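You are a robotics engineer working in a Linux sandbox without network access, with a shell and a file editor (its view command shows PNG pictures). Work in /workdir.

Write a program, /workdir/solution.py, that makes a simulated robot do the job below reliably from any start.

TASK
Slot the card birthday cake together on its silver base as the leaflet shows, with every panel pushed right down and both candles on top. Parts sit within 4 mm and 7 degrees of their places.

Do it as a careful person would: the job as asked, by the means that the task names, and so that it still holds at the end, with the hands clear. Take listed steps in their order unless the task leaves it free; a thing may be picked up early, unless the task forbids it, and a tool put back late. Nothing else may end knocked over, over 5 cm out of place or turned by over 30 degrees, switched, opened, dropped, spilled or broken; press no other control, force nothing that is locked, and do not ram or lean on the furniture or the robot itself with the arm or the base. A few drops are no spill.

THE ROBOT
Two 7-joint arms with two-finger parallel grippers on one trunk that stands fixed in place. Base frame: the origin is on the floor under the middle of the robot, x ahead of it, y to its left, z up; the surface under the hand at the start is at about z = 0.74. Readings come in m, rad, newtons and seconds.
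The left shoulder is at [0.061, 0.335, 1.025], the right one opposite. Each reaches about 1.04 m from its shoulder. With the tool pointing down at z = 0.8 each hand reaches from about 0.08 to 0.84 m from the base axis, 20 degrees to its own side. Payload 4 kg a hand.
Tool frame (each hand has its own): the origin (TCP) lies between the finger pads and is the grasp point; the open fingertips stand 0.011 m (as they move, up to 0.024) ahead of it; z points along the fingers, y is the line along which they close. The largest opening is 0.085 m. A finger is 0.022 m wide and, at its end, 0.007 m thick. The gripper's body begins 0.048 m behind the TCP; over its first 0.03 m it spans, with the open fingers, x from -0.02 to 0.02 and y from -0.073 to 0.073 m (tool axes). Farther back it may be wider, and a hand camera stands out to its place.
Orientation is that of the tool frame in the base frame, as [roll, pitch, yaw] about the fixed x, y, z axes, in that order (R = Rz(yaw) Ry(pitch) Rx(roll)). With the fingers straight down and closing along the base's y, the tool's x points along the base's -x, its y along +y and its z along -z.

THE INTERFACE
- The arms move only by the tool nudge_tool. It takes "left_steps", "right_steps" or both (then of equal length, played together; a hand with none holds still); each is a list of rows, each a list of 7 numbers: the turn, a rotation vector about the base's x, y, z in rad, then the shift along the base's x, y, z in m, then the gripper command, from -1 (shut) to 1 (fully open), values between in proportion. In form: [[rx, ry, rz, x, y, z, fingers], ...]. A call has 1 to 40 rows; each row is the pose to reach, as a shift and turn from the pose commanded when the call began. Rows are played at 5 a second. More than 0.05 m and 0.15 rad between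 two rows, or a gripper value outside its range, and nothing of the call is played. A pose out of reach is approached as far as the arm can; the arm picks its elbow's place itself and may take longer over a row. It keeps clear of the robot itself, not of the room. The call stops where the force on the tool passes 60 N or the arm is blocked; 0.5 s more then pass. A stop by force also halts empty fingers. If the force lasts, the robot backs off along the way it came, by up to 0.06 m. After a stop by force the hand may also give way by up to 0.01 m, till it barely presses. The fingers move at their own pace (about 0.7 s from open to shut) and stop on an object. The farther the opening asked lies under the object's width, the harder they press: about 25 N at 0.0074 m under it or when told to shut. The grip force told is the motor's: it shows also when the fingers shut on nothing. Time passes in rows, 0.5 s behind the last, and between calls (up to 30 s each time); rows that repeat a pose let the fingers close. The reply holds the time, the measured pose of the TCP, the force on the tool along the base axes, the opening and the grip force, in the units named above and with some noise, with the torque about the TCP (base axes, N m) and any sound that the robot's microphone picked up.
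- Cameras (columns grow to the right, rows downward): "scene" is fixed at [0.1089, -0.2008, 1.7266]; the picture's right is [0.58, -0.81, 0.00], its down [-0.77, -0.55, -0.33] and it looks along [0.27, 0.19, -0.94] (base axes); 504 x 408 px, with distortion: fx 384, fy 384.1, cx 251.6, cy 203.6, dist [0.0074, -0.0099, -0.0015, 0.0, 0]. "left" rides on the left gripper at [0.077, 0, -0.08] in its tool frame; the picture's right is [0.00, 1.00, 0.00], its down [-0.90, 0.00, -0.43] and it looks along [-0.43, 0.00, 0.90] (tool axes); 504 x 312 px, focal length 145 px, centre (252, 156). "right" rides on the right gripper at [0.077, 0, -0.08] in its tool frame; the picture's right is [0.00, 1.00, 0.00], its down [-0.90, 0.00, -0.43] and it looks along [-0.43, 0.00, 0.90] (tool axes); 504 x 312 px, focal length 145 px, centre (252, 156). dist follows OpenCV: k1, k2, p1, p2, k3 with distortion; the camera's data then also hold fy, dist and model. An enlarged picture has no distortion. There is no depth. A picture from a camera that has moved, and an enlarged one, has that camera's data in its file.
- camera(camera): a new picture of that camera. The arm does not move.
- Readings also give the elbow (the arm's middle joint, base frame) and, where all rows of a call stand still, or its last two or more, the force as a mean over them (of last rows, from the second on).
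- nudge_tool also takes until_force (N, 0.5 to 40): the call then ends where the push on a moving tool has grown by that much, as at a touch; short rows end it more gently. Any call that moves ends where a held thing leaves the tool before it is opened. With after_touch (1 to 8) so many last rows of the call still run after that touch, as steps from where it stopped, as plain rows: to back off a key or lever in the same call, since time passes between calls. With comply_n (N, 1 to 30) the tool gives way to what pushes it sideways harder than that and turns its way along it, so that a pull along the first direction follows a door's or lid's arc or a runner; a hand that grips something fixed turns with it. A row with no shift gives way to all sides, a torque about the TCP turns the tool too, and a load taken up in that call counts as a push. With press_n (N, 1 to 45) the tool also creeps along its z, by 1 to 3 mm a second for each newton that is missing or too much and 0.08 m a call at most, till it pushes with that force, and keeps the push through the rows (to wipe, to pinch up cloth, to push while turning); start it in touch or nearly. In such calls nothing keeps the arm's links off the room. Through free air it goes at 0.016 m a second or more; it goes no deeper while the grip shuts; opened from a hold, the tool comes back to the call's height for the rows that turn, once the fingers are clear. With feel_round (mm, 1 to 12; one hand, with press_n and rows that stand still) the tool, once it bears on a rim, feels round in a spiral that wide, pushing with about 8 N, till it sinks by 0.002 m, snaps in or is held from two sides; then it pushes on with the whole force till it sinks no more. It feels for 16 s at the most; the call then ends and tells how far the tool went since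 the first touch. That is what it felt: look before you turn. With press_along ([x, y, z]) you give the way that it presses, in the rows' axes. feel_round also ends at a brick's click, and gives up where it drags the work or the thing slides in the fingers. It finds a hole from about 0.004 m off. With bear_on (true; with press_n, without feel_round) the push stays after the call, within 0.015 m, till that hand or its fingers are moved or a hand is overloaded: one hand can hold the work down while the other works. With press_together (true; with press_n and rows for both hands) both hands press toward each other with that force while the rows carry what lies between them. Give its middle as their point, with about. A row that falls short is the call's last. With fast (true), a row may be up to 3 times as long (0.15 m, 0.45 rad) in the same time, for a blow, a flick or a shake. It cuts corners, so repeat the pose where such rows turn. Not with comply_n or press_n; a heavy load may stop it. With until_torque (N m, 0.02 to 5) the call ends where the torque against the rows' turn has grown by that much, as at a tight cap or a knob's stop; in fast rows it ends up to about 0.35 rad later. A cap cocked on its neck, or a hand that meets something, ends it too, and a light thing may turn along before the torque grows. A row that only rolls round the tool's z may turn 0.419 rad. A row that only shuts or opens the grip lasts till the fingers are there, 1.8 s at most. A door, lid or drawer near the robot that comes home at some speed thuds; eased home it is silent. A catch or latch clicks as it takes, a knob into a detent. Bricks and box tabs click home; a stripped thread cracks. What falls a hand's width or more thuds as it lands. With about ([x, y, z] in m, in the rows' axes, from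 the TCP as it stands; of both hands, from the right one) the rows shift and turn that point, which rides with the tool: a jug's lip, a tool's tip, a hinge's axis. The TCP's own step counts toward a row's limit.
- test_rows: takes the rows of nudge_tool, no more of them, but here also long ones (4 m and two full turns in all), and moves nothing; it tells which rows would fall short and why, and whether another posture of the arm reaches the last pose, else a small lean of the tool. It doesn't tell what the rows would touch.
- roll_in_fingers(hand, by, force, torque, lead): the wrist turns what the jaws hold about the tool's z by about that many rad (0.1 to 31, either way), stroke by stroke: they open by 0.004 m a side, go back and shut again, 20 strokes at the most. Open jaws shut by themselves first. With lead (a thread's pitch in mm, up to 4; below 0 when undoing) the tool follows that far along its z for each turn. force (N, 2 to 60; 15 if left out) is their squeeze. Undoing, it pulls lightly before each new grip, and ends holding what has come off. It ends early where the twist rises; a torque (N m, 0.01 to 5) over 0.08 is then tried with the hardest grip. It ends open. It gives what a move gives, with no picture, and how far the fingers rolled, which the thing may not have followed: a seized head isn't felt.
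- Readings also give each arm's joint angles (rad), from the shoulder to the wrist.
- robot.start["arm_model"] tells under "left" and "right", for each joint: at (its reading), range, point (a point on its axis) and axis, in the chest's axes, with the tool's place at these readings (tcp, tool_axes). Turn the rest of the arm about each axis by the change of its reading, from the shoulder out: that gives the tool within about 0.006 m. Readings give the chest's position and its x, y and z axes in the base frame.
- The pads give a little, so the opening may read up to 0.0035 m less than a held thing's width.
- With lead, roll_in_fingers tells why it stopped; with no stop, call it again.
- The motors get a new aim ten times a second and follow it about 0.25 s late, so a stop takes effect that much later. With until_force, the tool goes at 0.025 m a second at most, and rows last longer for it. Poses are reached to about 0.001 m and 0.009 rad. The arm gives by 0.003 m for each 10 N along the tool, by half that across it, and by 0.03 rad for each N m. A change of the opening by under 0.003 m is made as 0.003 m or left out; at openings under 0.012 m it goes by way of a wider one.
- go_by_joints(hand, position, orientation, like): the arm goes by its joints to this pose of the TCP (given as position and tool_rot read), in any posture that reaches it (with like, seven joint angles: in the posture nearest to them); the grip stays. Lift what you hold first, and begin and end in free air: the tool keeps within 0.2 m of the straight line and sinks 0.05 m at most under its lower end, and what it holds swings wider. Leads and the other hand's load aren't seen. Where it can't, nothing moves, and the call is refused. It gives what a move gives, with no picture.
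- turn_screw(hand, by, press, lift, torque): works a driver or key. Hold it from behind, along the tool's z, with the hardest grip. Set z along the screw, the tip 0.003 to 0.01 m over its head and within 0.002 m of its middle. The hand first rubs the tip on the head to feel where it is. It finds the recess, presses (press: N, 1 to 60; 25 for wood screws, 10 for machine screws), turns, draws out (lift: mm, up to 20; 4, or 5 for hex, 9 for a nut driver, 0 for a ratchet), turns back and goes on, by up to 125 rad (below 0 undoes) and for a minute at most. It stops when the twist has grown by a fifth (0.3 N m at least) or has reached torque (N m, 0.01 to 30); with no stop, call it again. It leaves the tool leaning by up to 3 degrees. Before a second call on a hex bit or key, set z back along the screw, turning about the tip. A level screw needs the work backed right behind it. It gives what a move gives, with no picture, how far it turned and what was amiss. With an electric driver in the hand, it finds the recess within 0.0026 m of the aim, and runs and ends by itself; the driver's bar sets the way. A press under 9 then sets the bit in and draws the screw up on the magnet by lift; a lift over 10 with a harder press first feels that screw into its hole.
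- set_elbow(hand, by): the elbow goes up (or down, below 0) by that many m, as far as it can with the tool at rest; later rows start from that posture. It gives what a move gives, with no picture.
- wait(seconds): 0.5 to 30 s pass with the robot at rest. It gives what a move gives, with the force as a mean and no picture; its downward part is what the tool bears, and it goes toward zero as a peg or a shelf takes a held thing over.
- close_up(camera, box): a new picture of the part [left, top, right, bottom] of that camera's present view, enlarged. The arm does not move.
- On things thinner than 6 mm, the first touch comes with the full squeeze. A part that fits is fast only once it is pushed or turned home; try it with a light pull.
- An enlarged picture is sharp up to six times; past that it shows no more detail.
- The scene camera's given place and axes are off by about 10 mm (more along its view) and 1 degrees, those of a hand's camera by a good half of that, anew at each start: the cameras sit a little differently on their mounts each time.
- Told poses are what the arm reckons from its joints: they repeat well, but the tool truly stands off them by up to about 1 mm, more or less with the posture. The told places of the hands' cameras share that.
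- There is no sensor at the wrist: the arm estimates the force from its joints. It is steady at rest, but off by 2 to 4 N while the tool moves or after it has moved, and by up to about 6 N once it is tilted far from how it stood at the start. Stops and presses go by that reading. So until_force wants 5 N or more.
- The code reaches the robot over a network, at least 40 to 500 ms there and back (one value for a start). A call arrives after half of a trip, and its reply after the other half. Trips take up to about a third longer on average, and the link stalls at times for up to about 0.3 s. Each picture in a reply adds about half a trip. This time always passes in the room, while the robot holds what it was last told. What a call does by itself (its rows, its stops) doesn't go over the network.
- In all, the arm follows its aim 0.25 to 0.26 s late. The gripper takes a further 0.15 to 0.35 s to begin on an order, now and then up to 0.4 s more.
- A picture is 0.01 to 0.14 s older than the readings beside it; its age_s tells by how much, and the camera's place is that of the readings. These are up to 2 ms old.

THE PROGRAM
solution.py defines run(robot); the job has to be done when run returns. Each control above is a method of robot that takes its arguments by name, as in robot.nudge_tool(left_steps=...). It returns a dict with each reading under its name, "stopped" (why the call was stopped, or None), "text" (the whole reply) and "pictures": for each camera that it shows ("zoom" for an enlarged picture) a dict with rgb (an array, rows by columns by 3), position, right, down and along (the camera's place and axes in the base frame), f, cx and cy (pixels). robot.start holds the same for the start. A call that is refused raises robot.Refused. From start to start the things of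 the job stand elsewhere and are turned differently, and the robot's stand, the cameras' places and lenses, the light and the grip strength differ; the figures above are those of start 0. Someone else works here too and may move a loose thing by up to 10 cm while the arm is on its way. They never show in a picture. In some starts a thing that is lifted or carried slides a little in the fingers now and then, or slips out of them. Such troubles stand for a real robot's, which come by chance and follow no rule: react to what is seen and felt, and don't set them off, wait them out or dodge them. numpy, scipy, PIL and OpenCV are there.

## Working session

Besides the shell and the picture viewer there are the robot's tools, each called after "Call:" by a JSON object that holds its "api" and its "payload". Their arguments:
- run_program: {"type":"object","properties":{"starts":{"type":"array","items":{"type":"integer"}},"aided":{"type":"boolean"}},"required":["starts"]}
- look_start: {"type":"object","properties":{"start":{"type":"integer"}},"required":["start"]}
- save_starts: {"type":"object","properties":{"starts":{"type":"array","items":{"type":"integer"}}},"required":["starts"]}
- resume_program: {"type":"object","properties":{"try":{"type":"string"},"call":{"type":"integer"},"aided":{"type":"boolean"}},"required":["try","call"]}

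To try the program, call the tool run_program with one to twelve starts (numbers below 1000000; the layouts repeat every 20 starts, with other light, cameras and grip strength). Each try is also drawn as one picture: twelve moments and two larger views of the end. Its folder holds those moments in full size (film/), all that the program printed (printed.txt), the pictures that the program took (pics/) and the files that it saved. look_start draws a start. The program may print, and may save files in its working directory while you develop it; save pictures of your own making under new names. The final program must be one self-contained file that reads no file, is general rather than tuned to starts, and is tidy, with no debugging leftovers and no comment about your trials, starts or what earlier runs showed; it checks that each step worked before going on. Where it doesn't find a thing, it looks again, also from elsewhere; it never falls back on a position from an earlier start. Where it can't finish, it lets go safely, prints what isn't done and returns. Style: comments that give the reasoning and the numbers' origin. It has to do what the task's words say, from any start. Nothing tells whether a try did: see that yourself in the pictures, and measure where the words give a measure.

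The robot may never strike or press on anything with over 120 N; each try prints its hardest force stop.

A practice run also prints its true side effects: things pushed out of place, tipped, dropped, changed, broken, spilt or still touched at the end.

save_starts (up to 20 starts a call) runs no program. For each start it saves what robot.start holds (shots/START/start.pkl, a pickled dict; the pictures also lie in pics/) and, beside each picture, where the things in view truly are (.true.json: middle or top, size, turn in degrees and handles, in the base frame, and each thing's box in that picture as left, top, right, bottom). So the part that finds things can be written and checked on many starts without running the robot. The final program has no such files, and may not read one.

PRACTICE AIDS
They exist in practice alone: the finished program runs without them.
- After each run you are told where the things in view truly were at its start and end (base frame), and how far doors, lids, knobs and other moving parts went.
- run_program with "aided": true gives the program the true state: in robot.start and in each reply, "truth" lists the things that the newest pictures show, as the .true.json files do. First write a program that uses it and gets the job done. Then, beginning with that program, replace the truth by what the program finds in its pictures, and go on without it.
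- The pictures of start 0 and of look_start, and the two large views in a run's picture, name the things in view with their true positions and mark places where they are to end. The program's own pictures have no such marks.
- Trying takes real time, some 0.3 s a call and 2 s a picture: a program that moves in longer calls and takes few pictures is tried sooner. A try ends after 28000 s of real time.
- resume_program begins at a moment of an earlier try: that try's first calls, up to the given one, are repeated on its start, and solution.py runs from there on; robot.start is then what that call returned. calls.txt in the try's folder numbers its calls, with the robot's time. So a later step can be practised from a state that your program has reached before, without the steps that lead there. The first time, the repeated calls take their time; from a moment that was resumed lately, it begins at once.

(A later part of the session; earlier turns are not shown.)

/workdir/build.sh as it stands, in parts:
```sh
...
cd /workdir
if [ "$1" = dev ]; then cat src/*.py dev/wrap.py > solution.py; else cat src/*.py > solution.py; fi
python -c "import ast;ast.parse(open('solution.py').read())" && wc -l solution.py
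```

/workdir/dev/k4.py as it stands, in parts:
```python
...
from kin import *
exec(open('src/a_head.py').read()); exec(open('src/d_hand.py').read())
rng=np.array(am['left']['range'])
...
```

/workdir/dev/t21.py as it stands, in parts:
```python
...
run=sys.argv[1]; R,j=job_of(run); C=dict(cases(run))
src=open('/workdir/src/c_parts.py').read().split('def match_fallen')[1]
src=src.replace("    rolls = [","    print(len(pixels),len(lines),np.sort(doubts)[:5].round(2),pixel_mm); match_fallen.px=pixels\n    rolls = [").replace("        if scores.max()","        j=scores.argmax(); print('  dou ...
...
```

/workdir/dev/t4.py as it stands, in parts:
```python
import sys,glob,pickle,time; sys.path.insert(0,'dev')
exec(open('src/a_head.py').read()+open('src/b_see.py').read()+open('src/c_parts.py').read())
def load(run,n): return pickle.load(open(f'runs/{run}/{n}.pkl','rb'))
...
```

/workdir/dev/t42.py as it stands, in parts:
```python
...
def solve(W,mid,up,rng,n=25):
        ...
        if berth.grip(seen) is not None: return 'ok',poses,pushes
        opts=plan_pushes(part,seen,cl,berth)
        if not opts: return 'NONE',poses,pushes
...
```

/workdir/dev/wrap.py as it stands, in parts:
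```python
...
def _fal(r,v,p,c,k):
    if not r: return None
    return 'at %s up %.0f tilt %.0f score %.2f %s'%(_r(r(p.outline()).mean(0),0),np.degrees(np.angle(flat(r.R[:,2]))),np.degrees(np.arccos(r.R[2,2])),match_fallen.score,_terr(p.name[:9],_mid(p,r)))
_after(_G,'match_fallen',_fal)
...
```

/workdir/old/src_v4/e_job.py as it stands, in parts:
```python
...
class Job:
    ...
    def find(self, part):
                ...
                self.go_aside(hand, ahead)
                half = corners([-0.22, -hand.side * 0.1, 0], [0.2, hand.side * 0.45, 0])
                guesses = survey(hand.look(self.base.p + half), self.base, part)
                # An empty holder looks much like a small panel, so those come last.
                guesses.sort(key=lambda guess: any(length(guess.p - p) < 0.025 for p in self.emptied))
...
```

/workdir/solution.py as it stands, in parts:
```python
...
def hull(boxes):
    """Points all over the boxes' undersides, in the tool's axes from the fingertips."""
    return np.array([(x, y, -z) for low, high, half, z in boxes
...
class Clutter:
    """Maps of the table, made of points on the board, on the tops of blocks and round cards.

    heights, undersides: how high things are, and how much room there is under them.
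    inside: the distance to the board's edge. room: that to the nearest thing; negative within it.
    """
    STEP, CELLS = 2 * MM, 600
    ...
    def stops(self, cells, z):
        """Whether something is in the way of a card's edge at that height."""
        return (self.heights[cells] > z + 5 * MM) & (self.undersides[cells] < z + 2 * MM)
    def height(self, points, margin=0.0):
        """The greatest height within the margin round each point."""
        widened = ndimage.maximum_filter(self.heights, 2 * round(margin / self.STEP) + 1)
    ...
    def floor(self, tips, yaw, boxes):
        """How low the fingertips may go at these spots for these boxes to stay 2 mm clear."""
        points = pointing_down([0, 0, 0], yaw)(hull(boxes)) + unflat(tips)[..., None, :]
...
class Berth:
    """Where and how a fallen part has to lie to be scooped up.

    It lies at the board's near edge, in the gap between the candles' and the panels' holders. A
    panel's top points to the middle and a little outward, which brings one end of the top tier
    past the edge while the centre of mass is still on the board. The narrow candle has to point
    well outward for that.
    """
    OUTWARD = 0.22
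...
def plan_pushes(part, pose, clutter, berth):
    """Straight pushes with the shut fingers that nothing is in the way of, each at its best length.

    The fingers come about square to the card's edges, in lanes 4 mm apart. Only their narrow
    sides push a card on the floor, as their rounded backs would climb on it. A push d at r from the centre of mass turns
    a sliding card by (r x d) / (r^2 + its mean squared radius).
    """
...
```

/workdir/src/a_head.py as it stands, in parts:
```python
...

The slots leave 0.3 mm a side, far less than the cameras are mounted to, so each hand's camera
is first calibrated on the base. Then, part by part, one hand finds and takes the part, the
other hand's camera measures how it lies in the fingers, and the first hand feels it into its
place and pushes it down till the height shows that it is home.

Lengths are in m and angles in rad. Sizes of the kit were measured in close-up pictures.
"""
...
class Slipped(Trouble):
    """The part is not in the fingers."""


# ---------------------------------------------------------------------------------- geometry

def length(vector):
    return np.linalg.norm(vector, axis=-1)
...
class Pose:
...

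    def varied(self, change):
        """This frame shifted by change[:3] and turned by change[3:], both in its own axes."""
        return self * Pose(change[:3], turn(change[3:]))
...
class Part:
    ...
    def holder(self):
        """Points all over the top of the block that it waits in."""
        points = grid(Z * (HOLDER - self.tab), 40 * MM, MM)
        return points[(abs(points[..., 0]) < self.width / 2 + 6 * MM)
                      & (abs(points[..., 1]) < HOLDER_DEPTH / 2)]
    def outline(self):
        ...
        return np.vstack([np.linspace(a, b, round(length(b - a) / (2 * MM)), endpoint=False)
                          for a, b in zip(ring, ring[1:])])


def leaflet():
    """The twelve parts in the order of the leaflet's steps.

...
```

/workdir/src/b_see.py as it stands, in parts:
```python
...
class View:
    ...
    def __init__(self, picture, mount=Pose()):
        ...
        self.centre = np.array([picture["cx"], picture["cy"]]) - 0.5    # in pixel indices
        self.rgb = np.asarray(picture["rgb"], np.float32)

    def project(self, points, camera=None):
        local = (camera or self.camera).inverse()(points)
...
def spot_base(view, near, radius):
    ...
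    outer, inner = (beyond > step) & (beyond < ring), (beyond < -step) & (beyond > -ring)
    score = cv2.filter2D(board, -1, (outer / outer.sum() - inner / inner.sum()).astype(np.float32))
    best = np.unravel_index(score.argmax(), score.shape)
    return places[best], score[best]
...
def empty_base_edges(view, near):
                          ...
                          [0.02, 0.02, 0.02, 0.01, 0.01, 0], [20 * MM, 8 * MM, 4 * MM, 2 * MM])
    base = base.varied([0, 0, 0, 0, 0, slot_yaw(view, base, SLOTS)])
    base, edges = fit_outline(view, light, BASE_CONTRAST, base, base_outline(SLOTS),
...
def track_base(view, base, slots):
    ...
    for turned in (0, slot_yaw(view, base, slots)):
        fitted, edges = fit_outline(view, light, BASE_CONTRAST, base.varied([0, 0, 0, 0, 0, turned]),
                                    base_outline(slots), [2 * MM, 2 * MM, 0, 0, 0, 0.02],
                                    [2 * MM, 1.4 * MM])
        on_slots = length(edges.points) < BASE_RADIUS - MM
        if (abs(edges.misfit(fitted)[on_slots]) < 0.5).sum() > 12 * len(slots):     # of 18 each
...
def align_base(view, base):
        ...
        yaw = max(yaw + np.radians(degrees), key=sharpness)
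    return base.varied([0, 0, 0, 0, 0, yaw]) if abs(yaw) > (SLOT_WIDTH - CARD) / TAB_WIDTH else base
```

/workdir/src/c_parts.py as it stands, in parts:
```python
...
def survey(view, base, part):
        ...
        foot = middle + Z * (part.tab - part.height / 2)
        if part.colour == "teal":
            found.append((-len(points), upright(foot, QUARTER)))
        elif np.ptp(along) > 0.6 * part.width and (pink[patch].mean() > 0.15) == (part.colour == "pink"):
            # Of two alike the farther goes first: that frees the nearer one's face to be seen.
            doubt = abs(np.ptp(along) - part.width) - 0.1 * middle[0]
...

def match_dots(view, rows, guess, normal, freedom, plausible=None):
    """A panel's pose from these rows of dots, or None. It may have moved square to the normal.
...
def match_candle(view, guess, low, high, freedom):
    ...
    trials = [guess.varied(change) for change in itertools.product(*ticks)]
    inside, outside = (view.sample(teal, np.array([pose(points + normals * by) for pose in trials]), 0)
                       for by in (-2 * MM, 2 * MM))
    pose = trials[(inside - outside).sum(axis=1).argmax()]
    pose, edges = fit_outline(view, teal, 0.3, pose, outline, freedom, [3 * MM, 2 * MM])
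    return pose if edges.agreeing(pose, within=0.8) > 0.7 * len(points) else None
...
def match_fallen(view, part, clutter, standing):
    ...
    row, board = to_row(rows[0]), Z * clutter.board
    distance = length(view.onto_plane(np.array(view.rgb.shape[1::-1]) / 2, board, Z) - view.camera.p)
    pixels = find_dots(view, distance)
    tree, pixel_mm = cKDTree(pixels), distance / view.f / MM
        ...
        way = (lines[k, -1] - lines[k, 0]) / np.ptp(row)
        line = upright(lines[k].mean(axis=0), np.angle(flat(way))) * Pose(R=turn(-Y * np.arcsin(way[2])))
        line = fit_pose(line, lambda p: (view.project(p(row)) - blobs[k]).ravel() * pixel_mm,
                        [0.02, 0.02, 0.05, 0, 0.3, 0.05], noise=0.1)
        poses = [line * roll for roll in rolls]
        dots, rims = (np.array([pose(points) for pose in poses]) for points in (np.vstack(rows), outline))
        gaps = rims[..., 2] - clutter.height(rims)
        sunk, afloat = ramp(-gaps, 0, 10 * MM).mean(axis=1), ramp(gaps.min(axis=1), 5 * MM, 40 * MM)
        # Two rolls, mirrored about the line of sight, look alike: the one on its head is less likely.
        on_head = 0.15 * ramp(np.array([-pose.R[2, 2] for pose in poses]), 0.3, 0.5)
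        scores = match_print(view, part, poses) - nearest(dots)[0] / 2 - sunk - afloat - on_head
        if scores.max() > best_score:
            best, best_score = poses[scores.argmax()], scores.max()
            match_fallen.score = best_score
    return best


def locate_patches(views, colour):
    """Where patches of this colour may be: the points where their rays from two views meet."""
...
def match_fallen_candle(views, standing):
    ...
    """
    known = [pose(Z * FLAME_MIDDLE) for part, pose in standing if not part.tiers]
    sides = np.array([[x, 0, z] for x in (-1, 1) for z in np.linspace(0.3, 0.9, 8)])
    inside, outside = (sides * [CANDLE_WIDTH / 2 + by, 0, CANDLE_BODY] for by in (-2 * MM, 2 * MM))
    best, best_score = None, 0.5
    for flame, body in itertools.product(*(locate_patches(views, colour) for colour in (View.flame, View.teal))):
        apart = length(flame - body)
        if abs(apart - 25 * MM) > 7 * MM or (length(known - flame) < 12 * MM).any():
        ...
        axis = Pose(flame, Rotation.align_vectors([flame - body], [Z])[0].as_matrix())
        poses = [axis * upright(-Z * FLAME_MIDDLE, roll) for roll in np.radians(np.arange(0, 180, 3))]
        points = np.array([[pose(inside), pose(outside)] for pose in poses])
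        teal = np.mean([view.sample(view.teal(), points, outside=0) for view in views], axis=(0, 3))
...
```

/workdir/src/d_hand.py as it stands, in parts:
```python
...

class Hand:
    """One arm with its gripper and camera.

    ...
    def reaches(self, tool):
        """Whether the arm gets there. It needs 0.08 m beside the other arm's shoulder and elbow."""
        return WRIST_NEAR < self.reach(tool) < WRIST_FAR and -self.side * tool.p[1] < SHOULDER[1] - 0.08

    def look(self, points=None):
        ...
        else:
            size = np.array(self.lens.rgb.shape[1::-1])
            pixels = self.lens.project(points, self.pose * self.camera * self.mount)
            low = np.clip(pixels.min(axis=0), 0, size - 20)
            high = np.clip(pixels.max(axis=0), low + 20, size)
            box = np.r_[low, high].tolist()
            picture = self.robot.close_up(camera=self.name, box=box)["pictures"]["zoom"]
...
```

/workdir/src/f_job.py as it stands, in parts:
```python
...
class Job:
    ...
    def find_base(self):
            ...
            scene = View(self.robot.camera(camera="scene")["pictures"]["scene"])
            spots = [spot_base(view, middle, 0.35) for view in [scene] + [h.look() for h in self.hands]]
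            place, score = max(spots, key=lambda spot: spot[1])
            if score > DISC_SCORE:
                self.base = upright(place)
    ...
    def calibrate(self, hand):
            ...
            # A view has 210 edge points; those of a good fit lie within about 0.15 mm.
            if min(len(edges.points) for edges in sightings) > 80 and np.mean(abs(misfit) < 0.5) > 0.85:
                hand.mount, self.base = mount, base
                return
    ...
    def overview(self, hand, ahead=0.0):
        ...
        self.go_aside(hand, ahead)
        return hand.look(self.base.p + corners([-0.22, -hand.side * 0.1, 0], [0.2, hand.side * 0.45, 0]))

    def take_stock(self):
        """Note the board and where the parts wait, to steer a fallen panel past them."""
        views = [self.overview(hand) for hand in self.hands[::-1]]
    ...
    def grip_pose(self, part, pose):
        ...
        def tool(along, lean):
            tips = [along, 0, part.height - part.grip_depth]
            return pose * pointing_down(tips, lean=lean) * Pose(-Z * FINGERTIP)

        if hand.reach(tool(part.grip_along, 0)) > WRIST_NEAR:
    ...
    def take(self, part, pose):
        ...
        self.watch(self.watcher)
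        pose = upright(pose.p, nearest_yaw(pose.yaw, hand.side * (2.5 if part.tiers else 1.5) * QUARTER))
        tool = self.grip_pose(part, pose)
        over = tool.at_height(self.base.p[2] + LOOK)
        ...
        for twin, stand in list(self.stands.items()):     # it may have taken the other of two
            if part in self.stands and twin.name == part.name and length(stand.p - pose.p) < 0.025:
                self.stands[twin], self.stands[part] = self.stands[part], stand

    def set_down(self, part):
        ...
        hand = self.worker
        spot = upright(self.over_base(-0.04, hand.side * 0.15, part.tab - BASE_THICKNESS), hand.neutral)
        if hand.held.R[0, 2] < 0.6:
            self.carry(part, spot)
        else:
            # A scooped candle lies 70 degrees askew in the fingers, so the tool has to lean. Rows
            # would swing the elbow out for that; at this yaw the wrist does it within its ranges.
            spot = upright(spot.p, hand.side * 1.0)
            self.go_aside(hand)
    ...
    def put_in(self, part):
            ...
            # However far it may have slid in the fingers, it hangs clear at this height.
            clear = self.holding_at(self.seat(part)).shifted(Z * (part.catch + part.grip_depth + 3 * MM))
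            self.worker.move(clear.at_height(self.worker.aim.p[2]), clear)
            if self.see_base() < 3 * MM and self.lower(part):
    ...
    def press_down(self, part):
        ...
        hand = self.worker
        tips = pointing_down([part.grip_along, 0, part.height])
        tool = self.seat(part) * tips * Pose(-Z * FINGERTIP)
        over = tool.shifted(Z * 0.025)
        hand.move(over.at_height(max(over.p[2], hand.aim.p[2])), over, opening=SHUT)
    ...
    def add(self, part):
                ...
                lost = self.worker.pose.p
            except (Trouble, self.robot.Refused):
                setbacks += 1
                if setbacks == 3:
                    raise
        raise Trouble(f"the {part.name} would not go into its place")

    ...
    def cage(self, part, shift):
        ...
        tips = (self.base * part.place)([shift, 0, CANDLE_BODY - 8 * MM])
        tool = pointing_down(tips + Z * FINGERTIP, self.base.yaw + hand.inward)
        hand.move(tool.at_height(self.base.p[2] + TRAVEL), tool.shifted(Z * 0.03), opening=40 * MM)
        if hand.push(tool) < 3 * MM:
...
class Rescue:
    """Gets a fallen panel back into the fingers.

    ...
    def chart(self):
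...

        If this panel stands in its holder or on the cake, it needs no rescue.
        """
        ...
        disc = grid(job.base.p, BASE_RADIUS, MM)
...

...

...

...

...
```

View /workdir/view/a1.png

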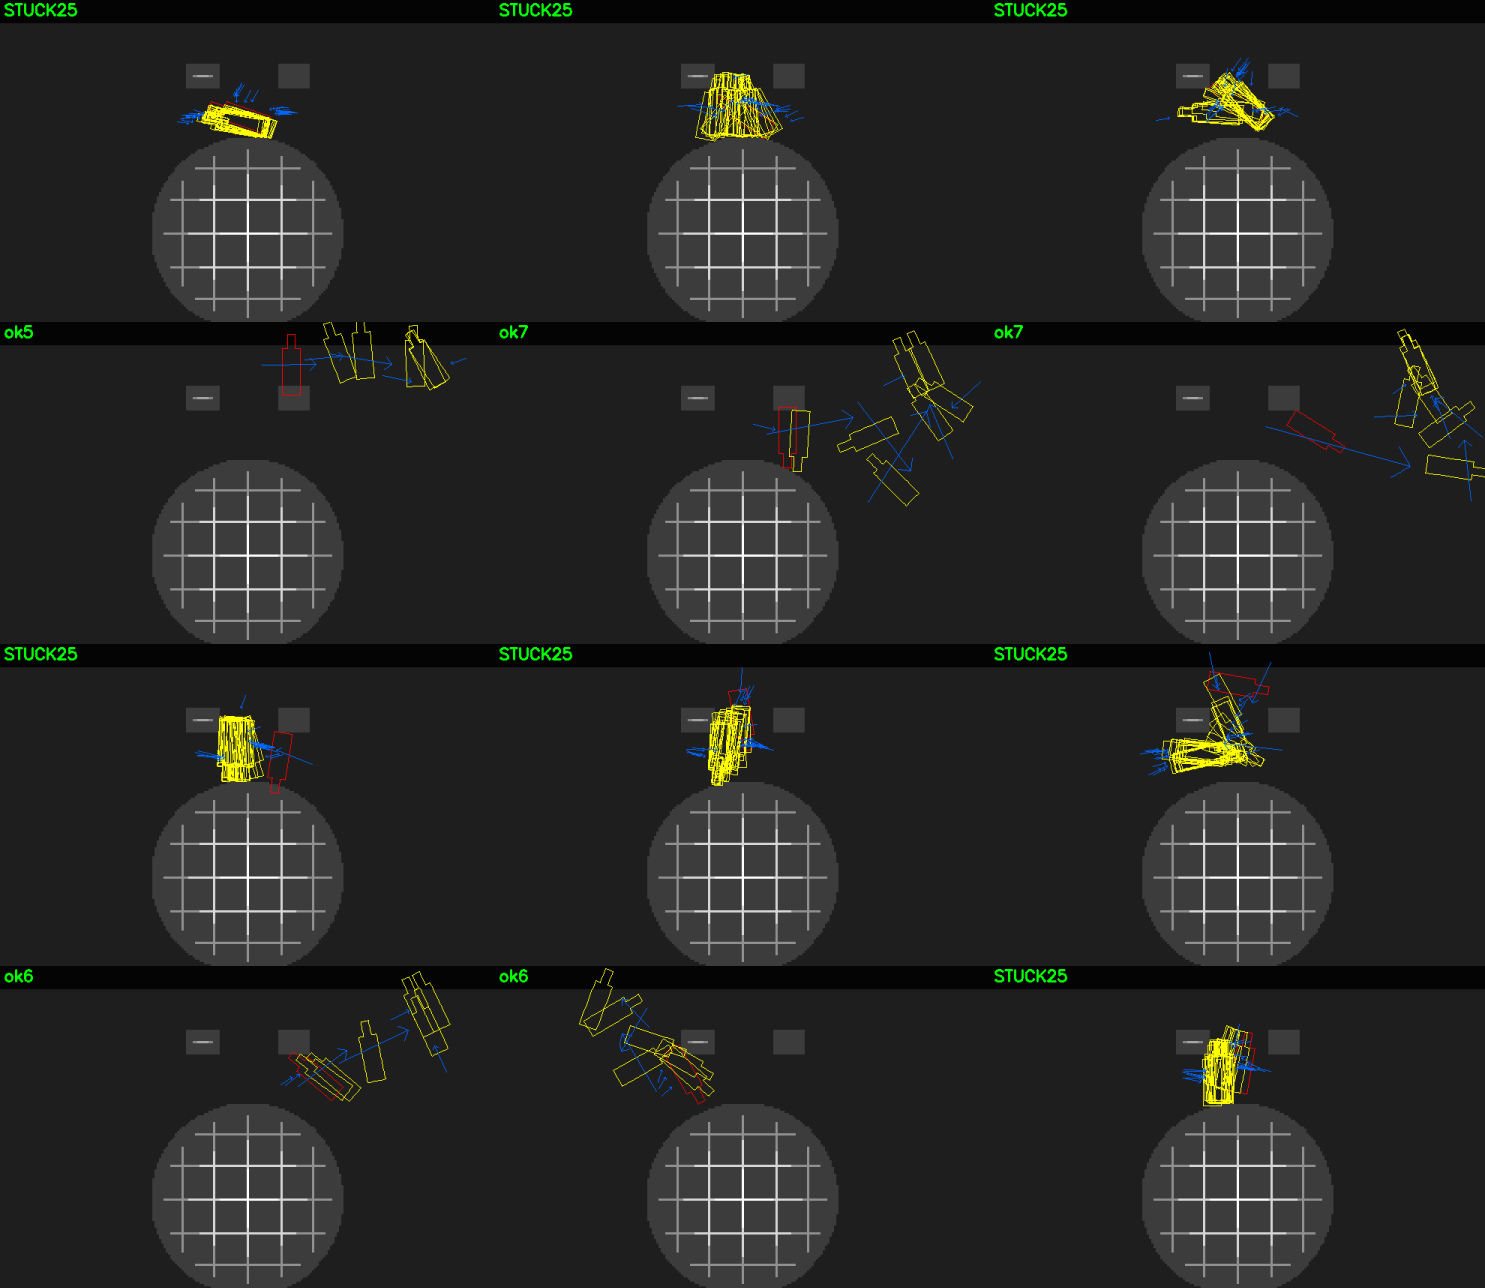

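```bash
cd /workdir && PYTHONPATH=dev python - <<'E'
from ed import edit
edit('src/a_head.py',
('''The slots leave 0.3 mm a side, far less than the cameras are mounted to, so each hand's camera
is first calibrated on the base. Then, part by part, one hand finds and takes the part, the
other hand's camera measures how it lies in the fingers, and the first hand feels it into its
place and pushes it down till the height shows that it is home.
''','''The slots leave 0.3 mm a side, far less than the cameras are mounted to, so each hand's camera
is first calibrated on the base. Then, part by part, one hand (the worker) finds and takes the
part, feels it into its place and pushes it down till the height shows that it is home. If it
does not go in, the other hand's camera (the watcher) measures how it has slid in the fingers.
A part that slips out is looked for, picked up again and stood on the board for a fresh grip.
'''),
('''    """The part is not in the fingers."""
''','''    """The part is not in the fingers."""


class Lost(Trouble):
    """A fallen part cannot be got back."""
'''),
('''        """Points all over the top of the block that it waits in."""
        points = grid(Z * (HOLDER - self.tab), 40 * MM, MM)
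''','''        """Points all over the top of the block that it waits in, which is 80 mm long at most."""
        points = grid(Z * (HOLDER - self.tab), 40 * MM, MM)
'''))
edit('src/b_see.py',
('''    score = cv2.filter2D(board, -1, (outer / outer.sum() - inner / inner.sum()).astype(np.float32))
''','''    kernel = outer / outer.sum() - inner / inner.sum()
    score = cv2.filter2D(board, -1, kernel.astype(np.float32))
'''),
('''        fitted, edges = fit_outline(view, light, BASE_CONTRAST, base.varied([0, 0, 0, 0, 0, turned]),
                                    base_outline(slots), [2 * MM, 2 * MM, 0, 0, 0, 0.02],
                                    [2 * MM, 1.4 * MM])
''','''        fitted, edges = fit_outline(view, light, BASE_CONTRAST, base.yawed(turned),
                                    base_outline(slots), [2 * MM, 2 * MM, 0, 0, 0, 0.02],
                                    [2 * MM, 1.4 * MM])
'''),
('base = base.varied([0, 0, 0, 0, 0, slot_yaw(view, base, SLOTS)])','base = base.yawed(slot_yaw(view, base, SLOTS))'),
('return base.varied([0, 0, 0, 0, 0, yaw]) if abs(yaw)','return base.yawed(yaw) if abs(yaw)'))
edit('src/a_head.py',
('''    def varied(self, change):
''','''    def yawed(self, by):
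        """This frame turned round its own z."""
        return self * Pose(R=turn(Z * by))

    def varied(self, change):
'''))
edit('src/c_parts.py',
('''        if part.colour == "teal":
            found.append((-len(points), upright(foot, QUARTER)))
        elif np.ptp(along) > 0.6 * part.width and (pink[patch].mean() > 0.15) == (part.colour == "pink"):
''','''        colour = "pink" if pink[patch].mean() > 0.15 else "cream"
        if part.colour == "teal":
            found.append((-len(points), upright(foot, QUARTER)))
        elif part.colour == colour and np.ptp(along) > 0.6 * part.width:
'''),
('def match_dots(view, rows, guess, normal, freedom, plausible=None):','def match_dots(view, rows, guess, normal, freedom, plausible):'),
('''    inside, outside = (view.sample(teal, np.array([pose(points + normals * by) for pose in trials]), 0)
                       for by in (-2 * MM, 2 * MM))
    pose = trials[(inside - outside).sum(axis=1).argmax()]
''','''    flanks = np.array([points - normals * 2 * MM, points + normals * 2 * MM])
    inside, outside = view.sample(teal, np.array([pose(flanks) for pose in trials]), 0).sum(axis=2).T
    pose = trials[(inside - outside).argmax()]
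'''),
('''    distance = length(view.onto_plane(np.array(view.rgb.shape[1::-1]) / 2, board, Z) - view.camera.p)
''','''    distance = length(view.onto_plane(view.size / 2, board, Z) - view.camera.p)
'''),
('''        line = upright(lines[k].mean(axis=0), np.angle(flat(way))) * Pose(R=turn(-Y * np.arcsin(way[2])))
        line = fit_pose(line, lambda p: (view.project(p(row)) - blobs[k]).ravel() * pixel_mm,
''','''        slope = Pose(R=turn(-Y * np.arcsin(way[2])))
        line = fit_pose(upright(lines[k].mean(axis=0), np.angle(flat(way))) * slope,
                        lambda p: (view.project(p(row)) - blobs[k]).ravel() * pixel_mm,
'''),
('''        dots, rims = (np.array([pose(points) for pose in poses]) for points in (np.vstack(rows), outline))
        gaps = rims[..., 2] - clutter.height(rims)
        sunk, afloat = ramp(-gaps, 0, 10 * MM).mean(axis=1), ramp(gaps.min(axis=1), 5 * MM, 40 * MM)
        # Two rolls, mirrored about the line of sight, look alike: the one on its head is less likely.
''','''        dots = np.array([pose(np.vstack(rows)) for pose in poses])
        rims = np.array([pose(outline) for pose in poses])
        gaps = rims[..., 2] - clutter.height(rims)
        sunk = ramp(-gaps, 0, 10 * MM).mean(axis=1)
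        afloat = ramp(gaps.min(axis=1), 5 * MM, 40 * MM)
        # Rolls mirrored about the line of sight look alike: the one on its head is less likely.
'''),
('''            best, best_score = poses[scores.argmax()], scores.max()
            match_fallen.score = best_score
    return best


def locate''','''            best, best_score = poses[scores.argmax()], scores.max()
    return best


def locate'''),
('''    best, best_score = None, 0.5
    for flame, body in itertools.product(*(locate_patches(views, colour) for colour in (View.flame, View.teal))):
''','''    flames, bodies = locate_patches(views, View.flame), locate_patches(views, View.teal)
    best, best_score = None, 0.5                  # the right pose scores 0.75 and more
    for flame, body in itertools.product(flames, bodies):
'''),
('''        poses = [axis * upright(-Z * FLAME_MIDDLE, roll) for roll in np.radians(np.arange(0, 180, 3))]
''','''        poses = [axis * upright(-Z * FLAME_MIDDLE, roll) for roll in rolls]
'''),
('''    known = [pose(Z * FLAME_MIDDLE) for part, pose in standing if not part.tiers]
''','''    known = [pose(Z * FLAME_MIDDLE) for part, pose in standing if not part.tiers]
    rolls = np.radians(np.arange(0, 180, 3))
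'''),
('''            best, best_score = poses[scores.argmax()], scores.max()
            match_fallen.score = best_score
''','''            best, best_score = poses[scores.argmax()], scores.max()
'''))
edit('src/b_see.py',
('''        self.rgb = np.asarray(picture["rgb"], np.float32)
''','''        self.rgb = np.asarray(picture["rgb"], np.float32)
        self.size = np.array(self.rgb.shape[1::-1])
'''))
edit('src/d_hand.py',
('''        """Whether the arm gets there. It needs 0.08 m beside the other arm's shoulder and elbow."""
        return WRIST_NEAR < self.reach(tool) < WRIST_FAR and -self.side * tool.p[1] < SHOULDER[1] - 0.08
''','''        """Whether the arm gets there. It needs 0.08 m beside the other's shoulder and elbow."""
        across = -self.side * tool.p[1]
        return WRIST_NEAR < self.reach(tool) < WRIST_FAR and across < SHOULDER[1] - 0.08
'''),
('''            size = np.array(self.lens.rgb.shape[1::-1])
            pixels = self.lens.project(points, self.pose * self.camera * self.mount)
            low = np.clip(pixels.min(axis=0), 0, size - 20)
            high = np.clip(pixels.max(axis=0), low + 20, size)
''','''            pixels = self.lens.project(points, self.pose * self.camera * self.mount)
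            low = np.clip(pixels.min(axis=0), 0, self.lens.size - 20)
            high = np.clip(pixels.max(axis=0), low + 20, self.lens.size)
'''))
s=open('dev/wrap.py').read().replace(" score %.2f %s'"," %s'").replace("match_fallen.score,","")
open('dev/wrap.py','w').write(s)
E
./build.sh && awk 'length>100 {print FILENAME": "FNR": "length}' src/*.py
```

```text
1829 solution.py
src/c_parts.py: 178: 101
src/e_push.py: 5: 104
src/e_push.py: 91: 101
src/e_push.py: 135: 121
src/e_push.py: 157: 104
src/e_push.py: 168: 103
src/e_push.py: 195: 106
src/f_job.py: 79: 104
src/f_job.py: 111: 104
src/f_job.py: 163: 105
src/f_job.py: 238: 105
src/f_job.py: 251: 104
src/f_job.py: 367: 105
src/f_job.py: 513: 106
src/f_job.py: 573: 113
src/f_job.py: 574: 102
src/f_job.py: 655: 106
```

```bash
cd /workdir && cp src/e_push.py /tmp/e_push_old.py && cat > src/e_push.py <<'E'
# -------------------------------------------------------------------- pushing a fallen part

# Boxes round the shut gripper and its camera, in mm: from and to along the tool's x, half the
# size along its y, and the height over the fingertips at which each begins.
GRIPPER = [(-11, 11, 11, 0), (-13, 13, 32, 38), (-17, 17, 45, 49), (-25, 25, 60, 68),
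           (25, 100, 25, 85)]
FINGER_X, FINGER_Y = 11 * MM, 7 * MM              # half the size of the shut tips
PUSH_STEP = 2 * MM
TRAVELS = np.arange(70)[:, None] * PUSH_STEP      # the lengths of push that are thought through


def hull(boxes):
    """Points all over the boxes' undersides, in the tool's axes from the fingertips."""
    return np.array([(x, y, -z) for low, high, half, z in boxes
                     for x in np.linspace(low, high, (high - low) // 6 + 2)
                     for y in np.linspace(-half, half, half // 3 + 2)]) * MM


class Clutter:
    """Maps of the table, made of points on the board, on the tops of blocks and round cards.

    heights, undersides: how high things are, and how much room there is under them.
    inside: the distance to the board's edge. room: that to the nearest thing; negative within it.
    """
    STEP, CELLS = 2 * MM, 600

    def __init__(self, board, blocks, cards):
        self.board = board[0, 2]
        self.corner = flat(board).mean() - self.STEP * self.CELLS / 2 * (1 + 1j)
        heights = np.full([self.CELLS] * 2, self.board - BOARD_THICKNESS)
        points = np.vstack([board, *blocks, *cards])
        np.maximum.at(heights, self.cells(flat(points)), points[:, 2])
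        heights = ndimage.grey_closing(heights, 2)

        undersides = np.full_like(heights, np.inf)
        points = np.vstack([*(block * [1, 1, 0] for block in blocks), *cards])
        np.minimum.at(undersides, self.cells(flat(points)), points[:, 2])
        self.undersides = np.nan_to_num(ndimage.minimum_filter(undersides, 3), posinf=0)

        # The leaflet stands somewhere behind the board, and leans back by 0.19 over 0.26.
        behind = self.corner.real + self.STEP * np.arange(self.CELLS) - board[:, 0].max()
        self.heights = heights + (behind[:, None] - 20 * MM).clip(0) * 0.26 / 0.19
        distance = partial(ndimage.distance_transform_edt, sampling=self.STEP)
        self.inside = distance(heights > self.board - MM)
        free = self.heights < self.board + MM
        self.room = distance(free) - distance(~free)

    def cells(self, spots):
        spots = (spots - self.corner) / self.STEP + (0.5 + 0.5j)
        return tuple(k.astype(int).clip(0, self.CELLS - 1) for k in (spots.real, spots.imag))

    def stops(self, cells, z):
        """Whether something is in the way of a card's edge at that height."""
        return (self.heights[cells] > z + 5 * MM) & (self.undersides[cells] < z + 2 * MM)

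    def height(self, points, margin=0.0):
        """The greatest height within the margin round each point."""
        widened = ndimage.maximum_filter(self.heights, 2 * round(margin / self.STEP) + 1)
        return widened[self.cells(flat(points))]

    def floor(self, tips, yaw, boxes):
        """How low the fingertips may go at these spots for these boxes to stay 2 mm clear."""
        points = pointing_down([0, 0, 0], yaw)(hull(boxes)) + unflat(tips)[..., None, :]
        return (self.height(points, 2 * MM) - points[..., 2]).max(axis=-1)


class Berth:
    """Where and how a fallen part has to lie to be scooped up.

    It lies at the board's near edge, in the gap between the candles' and the panels' holders. A
    panel's top points to the middle and a little outward, which brings one end of the top tier
    past the edge while the centre of mass is still on the board. The narrow candle has to point
    well outward for that.
    """
    OUTWARD = 0.22

    def __init__(self, board, part, near):
        middle = (board[:, 1].min() + board[:, 1].max()) / 2
        self.part, self.side = part, 1 if near[1] > middle else -1
        self.y = middle + self.side * 0.157
        self.edge = board[abs(board[:, 1] - self.y) < 0.01, 0].min()
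        outward, self.inset = (self.OUTWARD, 11 * MM) if part.tiers else (1.1, 8 * MM)
        self.up = np.exp(-1j * self.side * (QUARTER + outward))

    def cost(self, middle, up):
        """About how far a part has to be pushed to get here.

        It first has to come into the gap, then to be turned while it lies 0.06 from the edge,
        where it cannot fall off, and only then to come to the edge.
        """
        askew, aside = abs(np.angle(up / self.up)), abs(middle.imag - self.y)
        inside, out_of_gap = middle.real - self.edge - self.inset, ramp(aside, 0.04, 0.1)
        to_gap = (aside - 5 * MM).clip(0) + 0.2 * out_of_gap
        to_turn = 0.06 * askew * (1 - out_of_gap)
        too_near = 1.2 * (0.06 * ramp(askew, 0.2, 0.7) - inside).clip(0)
        to_edge = 0.5 * inside + (inside - 0.2).clip(0)
        return to_gap + to_turn + too_near + to_edge

    def grip(self, pose):
        """Where the fingers, running 7 mm beside the board, meet the part's top; or None."""
        part, lane = self.part, self.edge - FINGER_X - 7 * MM
        top, along = pose(Z * part.height), pose.R[:, 0]
        askew = abs(np.angle(flat(pose.R[:, 2]) / self.up))
        if askew > 0.25 or abs(part.middle(pose)[1] - self.y) > 0.03:
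            return None
        if not part.tiers:                        # the pads have to cover most of the flame
            return np.r_[lane, pose(Z * FLAME_MIDDLE)[1:]] if top[0] < lane + 5 * MM else None
        offset = (lane - top[0]) / along[0]
        return top + along * offset if abs(offset) < part.tiers[-1][0] / 2 - 3 * MM else None


def plan_pinches(part, pose, clutter):
    """Free tool poses round the top edge of a leaning part, each with the part's place in it.

    The tool may stand up to 35 degrees steeper than the part, which swings into line as it is
    lifted. The open fingers take 11 mm more room on each side.
    """
    pose = pose.yawed(0 if pose.R[0, 0] < 0 else np.pi)
    boxes = [(low, high, half + 11, z) for low, high, half, z in GRIPPER]
    swept = np.vstack([hull(boxes) - Z * back for back in (0, 0.015, 0.03)])
    ends = [side * (width / 2 - FINGER_X) for width, _ in part.tiers[-1:] for side in (1, -1)]
    for steeper, along in itertools.product((0, 0.2, 0.4, 0.6), [0, *ends]):
        square = pointing_down([along, 0, part.height - 0.8 * part.grip_depth])
        tips = pose * square * Pose(R=turn(X * steeper * np.sign(pose.R[2, 1])))
        points = tips(swept)
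        if -tips.R[2, 2] > np.cos(0.5) and (points[:, 2] > clutter.height(points, 4 * MM)).all():
            yield tool_at(tips), tool_at(square).inverse()


@dataclass
class Push:
    cost: float
    start: Pose          # of the tool
    end: Pose
    on_floor: bool       # the tips have to run on what the part lies on
    goal: np.ndarray     # where the part's middle should end


def line_up(edges, front, half):
    """Lanes 4 mm apart for fingers that run along the real axis against a card's edges.

    The fingers reach so far to the front and to each side. Returns where they come down in each
    lane, 8 mm behind the card, which edge point they meet, and whether they may slide off it:
    they do unless the edge runs on to both sides.
    """
    lanes = np.arange(edges.imag.min() + 2 * MM, edges.imag.max(), 4 * MM)

    def within(aside, band):
        return np.where(abs(edges.imag - lanes[:, None] - aside) < band, edges.real, 1)

    met = within(0, half + 4 * MM).argmin(axis=1)
    flanks = [within(aside, 2 * MM).min(axis=1) for aside in (-8 * MM, 8 * MM)]
    glancing = np.maximum(*flanks) > edges.real[met] + 8 * MM
    return edges.real[met] - front - 8 * MM + 1j * lanes, met, glancing


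def slide(edges, tips, front, half):
    """How the card shifts and spins, by step and lane, as the fingers run through these spots.

    A push d at r from the centre of mass turns a sliding card by (r x d) / (r^2 + s), where s is
    its mean squared radius.
    """
    spread, lanes = np.mean(abs(edges) ** 2), np.arange(tips.shape[1])
    shift, spin, states = np.zeros(len(lanes), complex), np.ones(len(lanes), complex), []
    for tip in tips:
        arms = edges * spin[:, None]
        ahead = arms + (shift - tip)[:, None]
        depth = np.where(abs(ahead.imag) < half, front - ahead.real, 0)
        arm, depth = arms[lanes, depth.argmax(axis=1)], depth.max(axis=1).clip(0, 2 * PUSH_STEP)
        turned = -arm.imag * depth / (spread + abs(arm) ** 2)
        shift, spin = shift + depth - 1j * turned * arm, spin * np.exp(1j * turned)
        states.append((shift, spin))
    return np.swapaxes(states, 0, 1)


def judge_slide(part, rim, shifts, spins, clutter):
    """Whether the card gets so far without bumping or falling off, and how hemmed in it ends."""
    middle = flat(rim).mean()
    centres, far = middle + shifts, abs(shifts)
    cells = clutter.cells(centres[..., None] + (flat(rim) - middle) * spins[..., None])
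    room = clutter.room[cells]
    # Where it touches something already, the maps' error is allowed for: 3 mm deeper into it.
    touching = clutter.height(rim, 4 * MM) > rim[:, 2] + 5 * MM
    least_room = np.where(touching, clutter.room[clutter.cells(flat(rim))].clip(max=0) - 3 * MM, 0)
    bumps = (clutter.stops(cells, rim[:, 2]) & (room < least_room)).any(axis=-1)
    # The longer the push and the smaller the card, the farther it strays: keep that far from the
    # board's edges. One that lies nearer than that already may only go a short way along them.
    stray = 0.15 if part.tiers else 0.3
    as_now = clutter.inside[clutter.cells(middle)] - clutter.STEP + stray * (far - 25 * MM).clip(0)
    topples = clutter.inside[clutter.cells(centres)] < np.minimum(as_now, 6 * MM + stray * far)
    safe = np.logical_and.accumulate(~bumps & ~topples & (abs(np.angle(spins)) < 0.9))
    return safe, 1 - ramp(room, 0, 20 * MM).mean(axis=-1)


def plan_pushes(part, pose, clutter, berth):
    """Straight pushes with the shut fingers that nothing is in the way of, each at its best length.

    The fingers come about square to the card's edges, with their narrow sides or their backs
    first. The rounded backs tend to climb on a card that lies on the floor, so that costs extra.
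    """
    rim = pose(part.outline())[::2]
    middle, up = flat(rim).mean(), flat(pose.R[:, 2])
    if clutter.inside[clutter.cells(flat(rim))].max() < 4 * MM:     # no push gets it back up
        return
    angles = np.angle(up) + np.add.outer(np.arange(4) * QUARTER, [-0.25, 0, 0.25]).ravel()
    for angle, backs in itertools.product(angles, (False, True)):
        way, yaw = np.exp(1j * angle), nearest_yaw(angle + backs * QUARTER, np.pi)
        face = (FINGER_Y + 3 * MM, FINGER_X) if backs else (FINGER_X, FINGER_Y)
        edges = (flat(rim) - middle) / way
        starts, met, glancing = line_up(edges, *face)
        shifts, spins = slide(edges, starts + TRAVELS, *face)
        tips, goals = middle + (starts + TRAVELS) * way, middle + shifts * way
        safe, hemmed_in = judge_slide(part, rim, shifts * way, spins, clutter)

        # The fingers meet the card's edge 8 to 35 mm over their tips, or run on the floor.
        levels = np.maximum.accumulate(clutter.floor(tips, yaw, GRIPPER))
        ground = clutter.floor(tips[0], yaw, GRIPPER[:1])
        on_ground = (levels == ground) & (ground < clutter.board + HOLDER + MM)
        edge = rim[met, 2] - levels
        on_floor = edge <= 8 * MM
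        meets = (edge < 35 * MM) & (edge > np.where(on_ground, -3 * MM, 8 * MM))

        costs = (berth.cost(goals, up * spins) + 0.1 * hemmed_in + 0.05 * TRAVELS
                 + 0.1 * (glancing | on_floor & backs))
        costs[~(safe & meets & (abs(shifts) > 2 * MM))] = np.inf
        for lane, k in enumerate(costs.argmin(axis=0)):
            if costs[k, lane] < np.inf:
                z = levels[k, lane] + (0 if on_floor[k, lane] else 3 * MM)
                start, end = (tool_at(pointing_down(spot, yaw).at_height(z))
                              for spot in unflat(tips[[0, k], lane]))
                yield Push(costs[k, lane], start, end, on_floor[k, lane], unflat(goals[k, lane]))


E
PYTHONPATH=dev python - <<'E'
from ed import edit
edit('src/a_head.py',
('''                          for a, b in zip(ring, ring[1:])])
''','''                          for a, b in zip(ring, ring[1:])])

    def middle(self, pose):
        return pose(self.outline()).mean(axis=0)
'''))
edit('src/d_hand.py',
('''class Hand:
''','''def tool_at(tips):
    """The tool's pose that has its shut fingertips at this pose."""
    return tips * Pose(-Z * FINGERTIP)


class Hand:
'''))
edit('src/c_parts.py',
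('''    inside, outside = view.sample(teal, np.array([pose(flanks) for pose in trials]), 0).sum(axis=2).T
''','''    inside, outside = view.sample(teal, np.array([pose(flanks) for pose in trials]), 0).sum(2).T
'''))
E
cat > /tmp/cmp.py <<'E'
import sys; sys.argv=['x','1']; sys.path.insert(0,'dev')
from t42 import *
import types,time
O=types.ModuleType('O'); sys.modules['O']=O
exec(''.join(open(f).read() for f in ['src/a_head.py','src/b_see.py','src/c_parts.py','src/d_hand.py','/tmp/e_push_old.py']),O.__dict__)
W=world((.515,.015)); base,board,cl,_=W; rng=np.random.default_rng(1); parts=leaflet()
for n in range(10):
    part=parts[[0,1,3,6,10][n%5]]; pose=lying(part,flat(base.p)+rng.uniform(-.16,.08)+1j*rng.uniform(.13,.25),np.exp(1j*rng.uniform(0,7)))
    pose=pose.varied([0,0,0,rng.uniform(0,.3)*(n>4),0,0]); pose=pose.shifted(Z*(.751-pose(part.outline())[:,2].min()))
    t=time.time(); a=list(plan_pushes(part,pose,cl,Berth(board,part,pose.p))); t1=time.time(); b=O.plan_pushes(part,pose,cl,O.Berth(board,part,pose.p))
    print(len(a),len(b),max([abs(x.cost-y.cost)+length(x.start.p-y.start.p)+length(x.end.p-y.end.p)+length(x.goal-y.goal)+(x.on_floor!=y.on_floor) for x,y in zip(a,b)] or [0]),'%.1f %.1f'%(t1-t,time.time()-t1),len(list(plan_pinches(part,pose,cl))),len(list(O.plan_pinches(part,pose,cl))))
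E
sed -i 's/opts=plan_pushes(part,seen,cl,berth)/opts=list(plan_pushes(part,seen,cl,berth))/' dev/t42.py; python /tmp/cmp.py
```

```text
211 211 1.1102230246251565e-16 1.1 1.2 0 0
427 427 1.942890293094024e-16 0.9 1.0 0 0
332 332 2.7755575615628914e-17 0.6 0.7 0 0
169 169 1.1102230246251565e-16 0.9 1.0 0 0
232 232 5.551115123125783e-17 0.4 0.5 0 0
610 610 3.3306690738754696e-16 1.1 1.2 0 0
85 85 1.1102230246251565e-16 0.9 1.0 0 0
129 129 1.1102230246251565e-16 0.6 0.7 0 0
596 596 2.220446049250313e-16 1.0 1.0 0 0
228 228 8.326672684688674e-17 0.4 0.5 0 0
```

```bash
cd /workdir && PYTHONPATH=dev python - <<'E'
from ed import edit
edit('src/f_job.py',
('''            spots = [spot_base(view, middle, 0.35) for view in [scene] + [h.look() for h in self.hands]]
            place, score = max(spots, key=lambda spot: spot[1])
''','''            views = [scene] + [hand.look() for hand in self.hands]
            spots = [spot_base(view, middle, 0.35) for view in views]
            place, score = max(spots, key=lambda spot: spot[1])
'''),
('''            if min(len(edges.points) for edges in sightings) > 80 and np.mean(abs(misfit) < 0.5) > 0.85:
''','''            fewest = min(len(edges.points) for edges in sightings)
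            if fewest > 80 and np.mean(abs(misfit) < 0.5) > 0.85:
'''),
('''        return hand.look(self.base.p + corners([-0.22, -hand.side * 0.1, 0], [0.2, hand.side * 0.45, 0]))
''','''        half = corners([-0.22, -hand.side * 0.1, 0], [0.2, hand.side * 0.45, 0])
        return hand.look(self.base.p + half)
'''),
('to steer a fallen panel past them','to steer a fallen one past them'),
('''            return pose * pointing_down(tips, lean=lean) * Pose(-Z * FINGERTIP)
''','''            return tool_at(pose * pointing_down(tips, lean=lean))
'''),
('''        pose = upright(pose.p, nearest_yaw(pose.yaw, hand.side * (2.5 if part.tiers else 1.5) * QUARTER))
''','''        # Of the two ways round, take the one that leaves the wrist room for the turn to its place.
        wanted = hand.side * (2.5 if part.tiers else 1.5) * QUARTER
        pose = upright(pose.p, nearest_yaw(pose.yaw, wanted))
'''),
('''            if part in self.stands and twin.name == part.name and length(stand.p - pose.p) < 0.025:
''','''            if part in self.stands and twin.name == part.name and length(stand.p - pose.p) < 0.025:
'''),
('''        spot = upright(self.over_base(-0.04, hand.side * 0.15, part.tab - BASE_THICKNESS), hand.neutral)
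        if hand.held.R[0, 2] < 0.6:
            self.carry(part, spot)
''','''        foot = self.over_base(-0.04, hand.side * 0.15, part.tab - BASE_THICKNESS)
        if hand.held.R[0, 2] < 0.6:
            spot = upright(foot, hand.neutral)
            self.carry(part, spot)
'''),
('spot = upright(spot.p, hand.side * 1.0)','spot = upright(foot, hand.side * 1.0)'),
('''            clear = self.holding_at(self.seat(part)).shifted(Z * (part.catch + part.grip_depth + 3 * MM))
''','''            rise = part.catch + part.grip_depth + 3 * MM
            clear = self.holding_at(self.seat(part)).shifted(Z * rise)
'''),
('''        tips = pointing_down([part.grip_along, 0, part.height])
        tool = self.seat(part) * tips * Pose(-Z * FINGERTIP)
''','''        tool = tool_at(self.seat(part) * pointing_down([part.grip_along, 0, part.height]))
'''),
('''            except (Trouble, self.robot.Refused):
                setbacks += 1
                if setbacks == 3:
                    raise
''','''            except (Trouble, self.robot.Refused) as trouble:
                setbacks += 1
                if setbacks == 3 or isinstance(trouble, Lost):
                    raise
'''),
('''        tool = pointing_down(tips + Z * FINGERTIP, self.base.yaw + hand.inward)
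''','''        tool = tool_at(pointing_down(tips, self.base.yaw + hand.inward))
'''),
('"""Gets a fallen panel back into the fingers.','"""Gets a fallen part back into the fingers.'),
('If this panel stands in its holder','If this part stands in its holder'),
('''        self.clutter = Clutter(job.board, [disc[length(disc - job.base.p) < BASE_RADIUS], *blocks], cards)
''','''        self.clutter = Clutter(job.board, [disc, *blocks], cards)
'''),
('''        disc = grid(job.base.p, BASE_RADIUS, MM)
''','''        square = grid(job.base.p, BASE_RADIUS, MM)
        disc = square[length(square - job.base.p) < BASE_RADIUS]
'''),
('''    def middle(self, pose):
        return pose(self.part.outline()).mean(axis=0)

''',''),
('middle, across = self.middle(pose), np.cross','middle, across = self.part.middle(pose), np.cross'),
('''                if again and length(self.middle(again) - middle) < 8 * MM \\
                        and again.R[:, 2] @ pose.R[:, 2] > np.cos(0.4):
''','''                if (again and length(self.part.middle(again) - middle) < 8 * MM
                        and again.R[:, 2] @ pose.R[:, 2] > np.cos(0.4)):
'''),
('''        spots = spots[(length(spots - near) < radius) & (self.clutter.height(spots, 0.02) >= self.clutter.board)]
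        return next(filter(None, map(see, sorted(spots, key=lambda spot: length(spot - near)))), None)
''','''        by_board = self.clutter.height(spots, 0.02) >= self.clutter.board
        spots = spots[by_board & (length(spots - near) < radius)]
        for spot in sorted(spots, key=lambda spot: length(spot - near)):
            pose = see(spot)
            if pose:
                return pose
        return None
'''),
('''        """What can be tried: its cost, where the fingers go, where the panel goes, and the act."""
        middle, grip = self.middle(pose), berth.grip(pose)
''','''        """What can be tried: its cost, where the fingers go, where the part goes, and the act.

        Taking the part goes before any push, till it has come to nothing twice.
        """
        middle, grip = self.part.middle(pose), berth.grip(pose)
'''),
('''        """Take the panel where it leans, or push it to its berth, looking after each try."""
        job, ends = self.job, np.outer([0, self.part.height], Z)
        berth = Berth(job.board, self.part, self.middle(pose))
        duds = []                 # where the fingers went since the panel last moved
''','''        """Take the part where it leans, or push it to its berth, looking after each try."""
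        part, ends = self.part, np.outer([0, self.part.height], Z)
        berth = Berth(self.job.board, part, part.middle(pose))
        duds = []                 # where the fingers went since the part last moved
        nearest, patience = np.inf, 0
'''),
('''        for _ in range(40):
            options = list(self.options(pose, berth))
            if not options:
                break
''','''        while True:
            cost = berth.cost(flat(part.middle(pose)), flat(pose.R[:, 2]))
            if cost < nearest - 5 * MM:           # a dozen more tries after each real gain
                nearest, patience = cost, 12
            options = list(self.options(pose, berth))
            if not (options and patience):
                raise Lost(f"the fallen {part.name} could not be picked up")
            patience -= 1
'''),
('''        raise Trouble(f"the fallen {self.part.name} could not be picked up")
''',''),
('"""Shut the fingers and lift the panel, gently','"""Shut the fingers and lift the part, gently'),
('held * upright([0, 0, 0], np.pi))','held.yawed(np.pi))'),
('round the top edge of a leaning panel, and take it','round the top edge of a leaning part, and take it'),
('"""Come down behind the panel and push it;','"""Come down behind the part and push it;'),
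('''            hand.move(self.over_gap(push.start), push.start.at_height(job.base.p[2] + LOOK), opening=SHUT)
''','''            over = push.start.at_height(job.base.p[2] + LOOK)
            hand.move(self.over_gap(push.start), over, opening=SHUT)
'''))
E
./build.sh && awk 'length>100 {print FILENAME": "FNR": "length}' src/*.py; grep -n 'self.middle\|FINGERTIP' src/*.py; python - <<'E'
import ast,re
s=open('/workdir/solution.py').read(); t=ast.parse(s)
names=set()
for n in ast.walk(t):
    if isinstance(n,(ast.FunctionDef,ast.ClassDef)): names.add(n.name)
    if isinstance(n,ast.Name) and isinstance(n.ctx,ast.Store): names.add(n.id)
    if isinstance(n,ast.Attribute) and isinstance(n.ctx,ast.Store): names.add(n.attr)
    if isinstance(n,ast.alias): names.add(n.asname or n.name)
print([n for n in names if len(re.findall(r'\b'+re.escape(n)+r'\b',s))<2])
# unused locals
for f in ast.walk(t):
    if isinstance(f,ast.FunctionDef):
        st={n.id for n in ast.walk(f) if isinstance(n,ast.Name) and isinstance(n.ctx,ast.Store)}|{a.arg for a in f.args.args}
        ld={n.id for n in ast.walk(f) if isinstance(n,ast.Name) and isinstance(n.ctx,ast.Load)}
        if st-ld-{'_'}: print(f.name,st-ld-{'_'})
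import builtins
G={n.name for n in t.body if isinstance(n,(ast.FunctionDef,ast.ClassDef))}|{x.id for n in t.body if isinstance(n,ast.Assign) for x in ast.walk(n) if isinstance(x,ast.Name)}|{a.asname or a.name for n in t.body if isinstance(n,(ast.Import,ast.ImportFrom)) for a in n.names}|set(dir(builtins))
def top(b):
    for n in b:
        if isinstance(n,ast.FunctionDef): yield n
        elif isinstance(n,ast.ClassDef): yield from top(n.body)
for f in top(t.body):
    loc={n.id for n in ast.walk(f) if isinstance(n,ast.Name) and isinstance(n.ctx,ast.Store)}|{a.arg for a in ast.walk(f) if isinstance(a,ast.arg)}|{n.name for n in ast.walk(f) if isinstance(n,(ast.FunctionDef,ast.ExceptHandler))}
    u={n.id for n in ast.walk(f) if isinstance(n,ast.Name)}-loc-G
    if u: print('undefined',f.name,u)
E
```

```text
1889 solution.py
src/d_hand.py:4:FINGERTIP = 24 * MM                               # shut fingertips ahead of the tool's origin
src/d_hand.py:18:    return tips * Pose(-Z * FINGERTIP)
src/f_job.py:689:            loose = z - FINGERTIP > self.clutter.board + MM
src/f_job.py:711:            return Pose(tip, R) * Pose([0, side * gap / 2, -FINGERTIP])
['__mul__', '__call__']
survey {'count'}
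```

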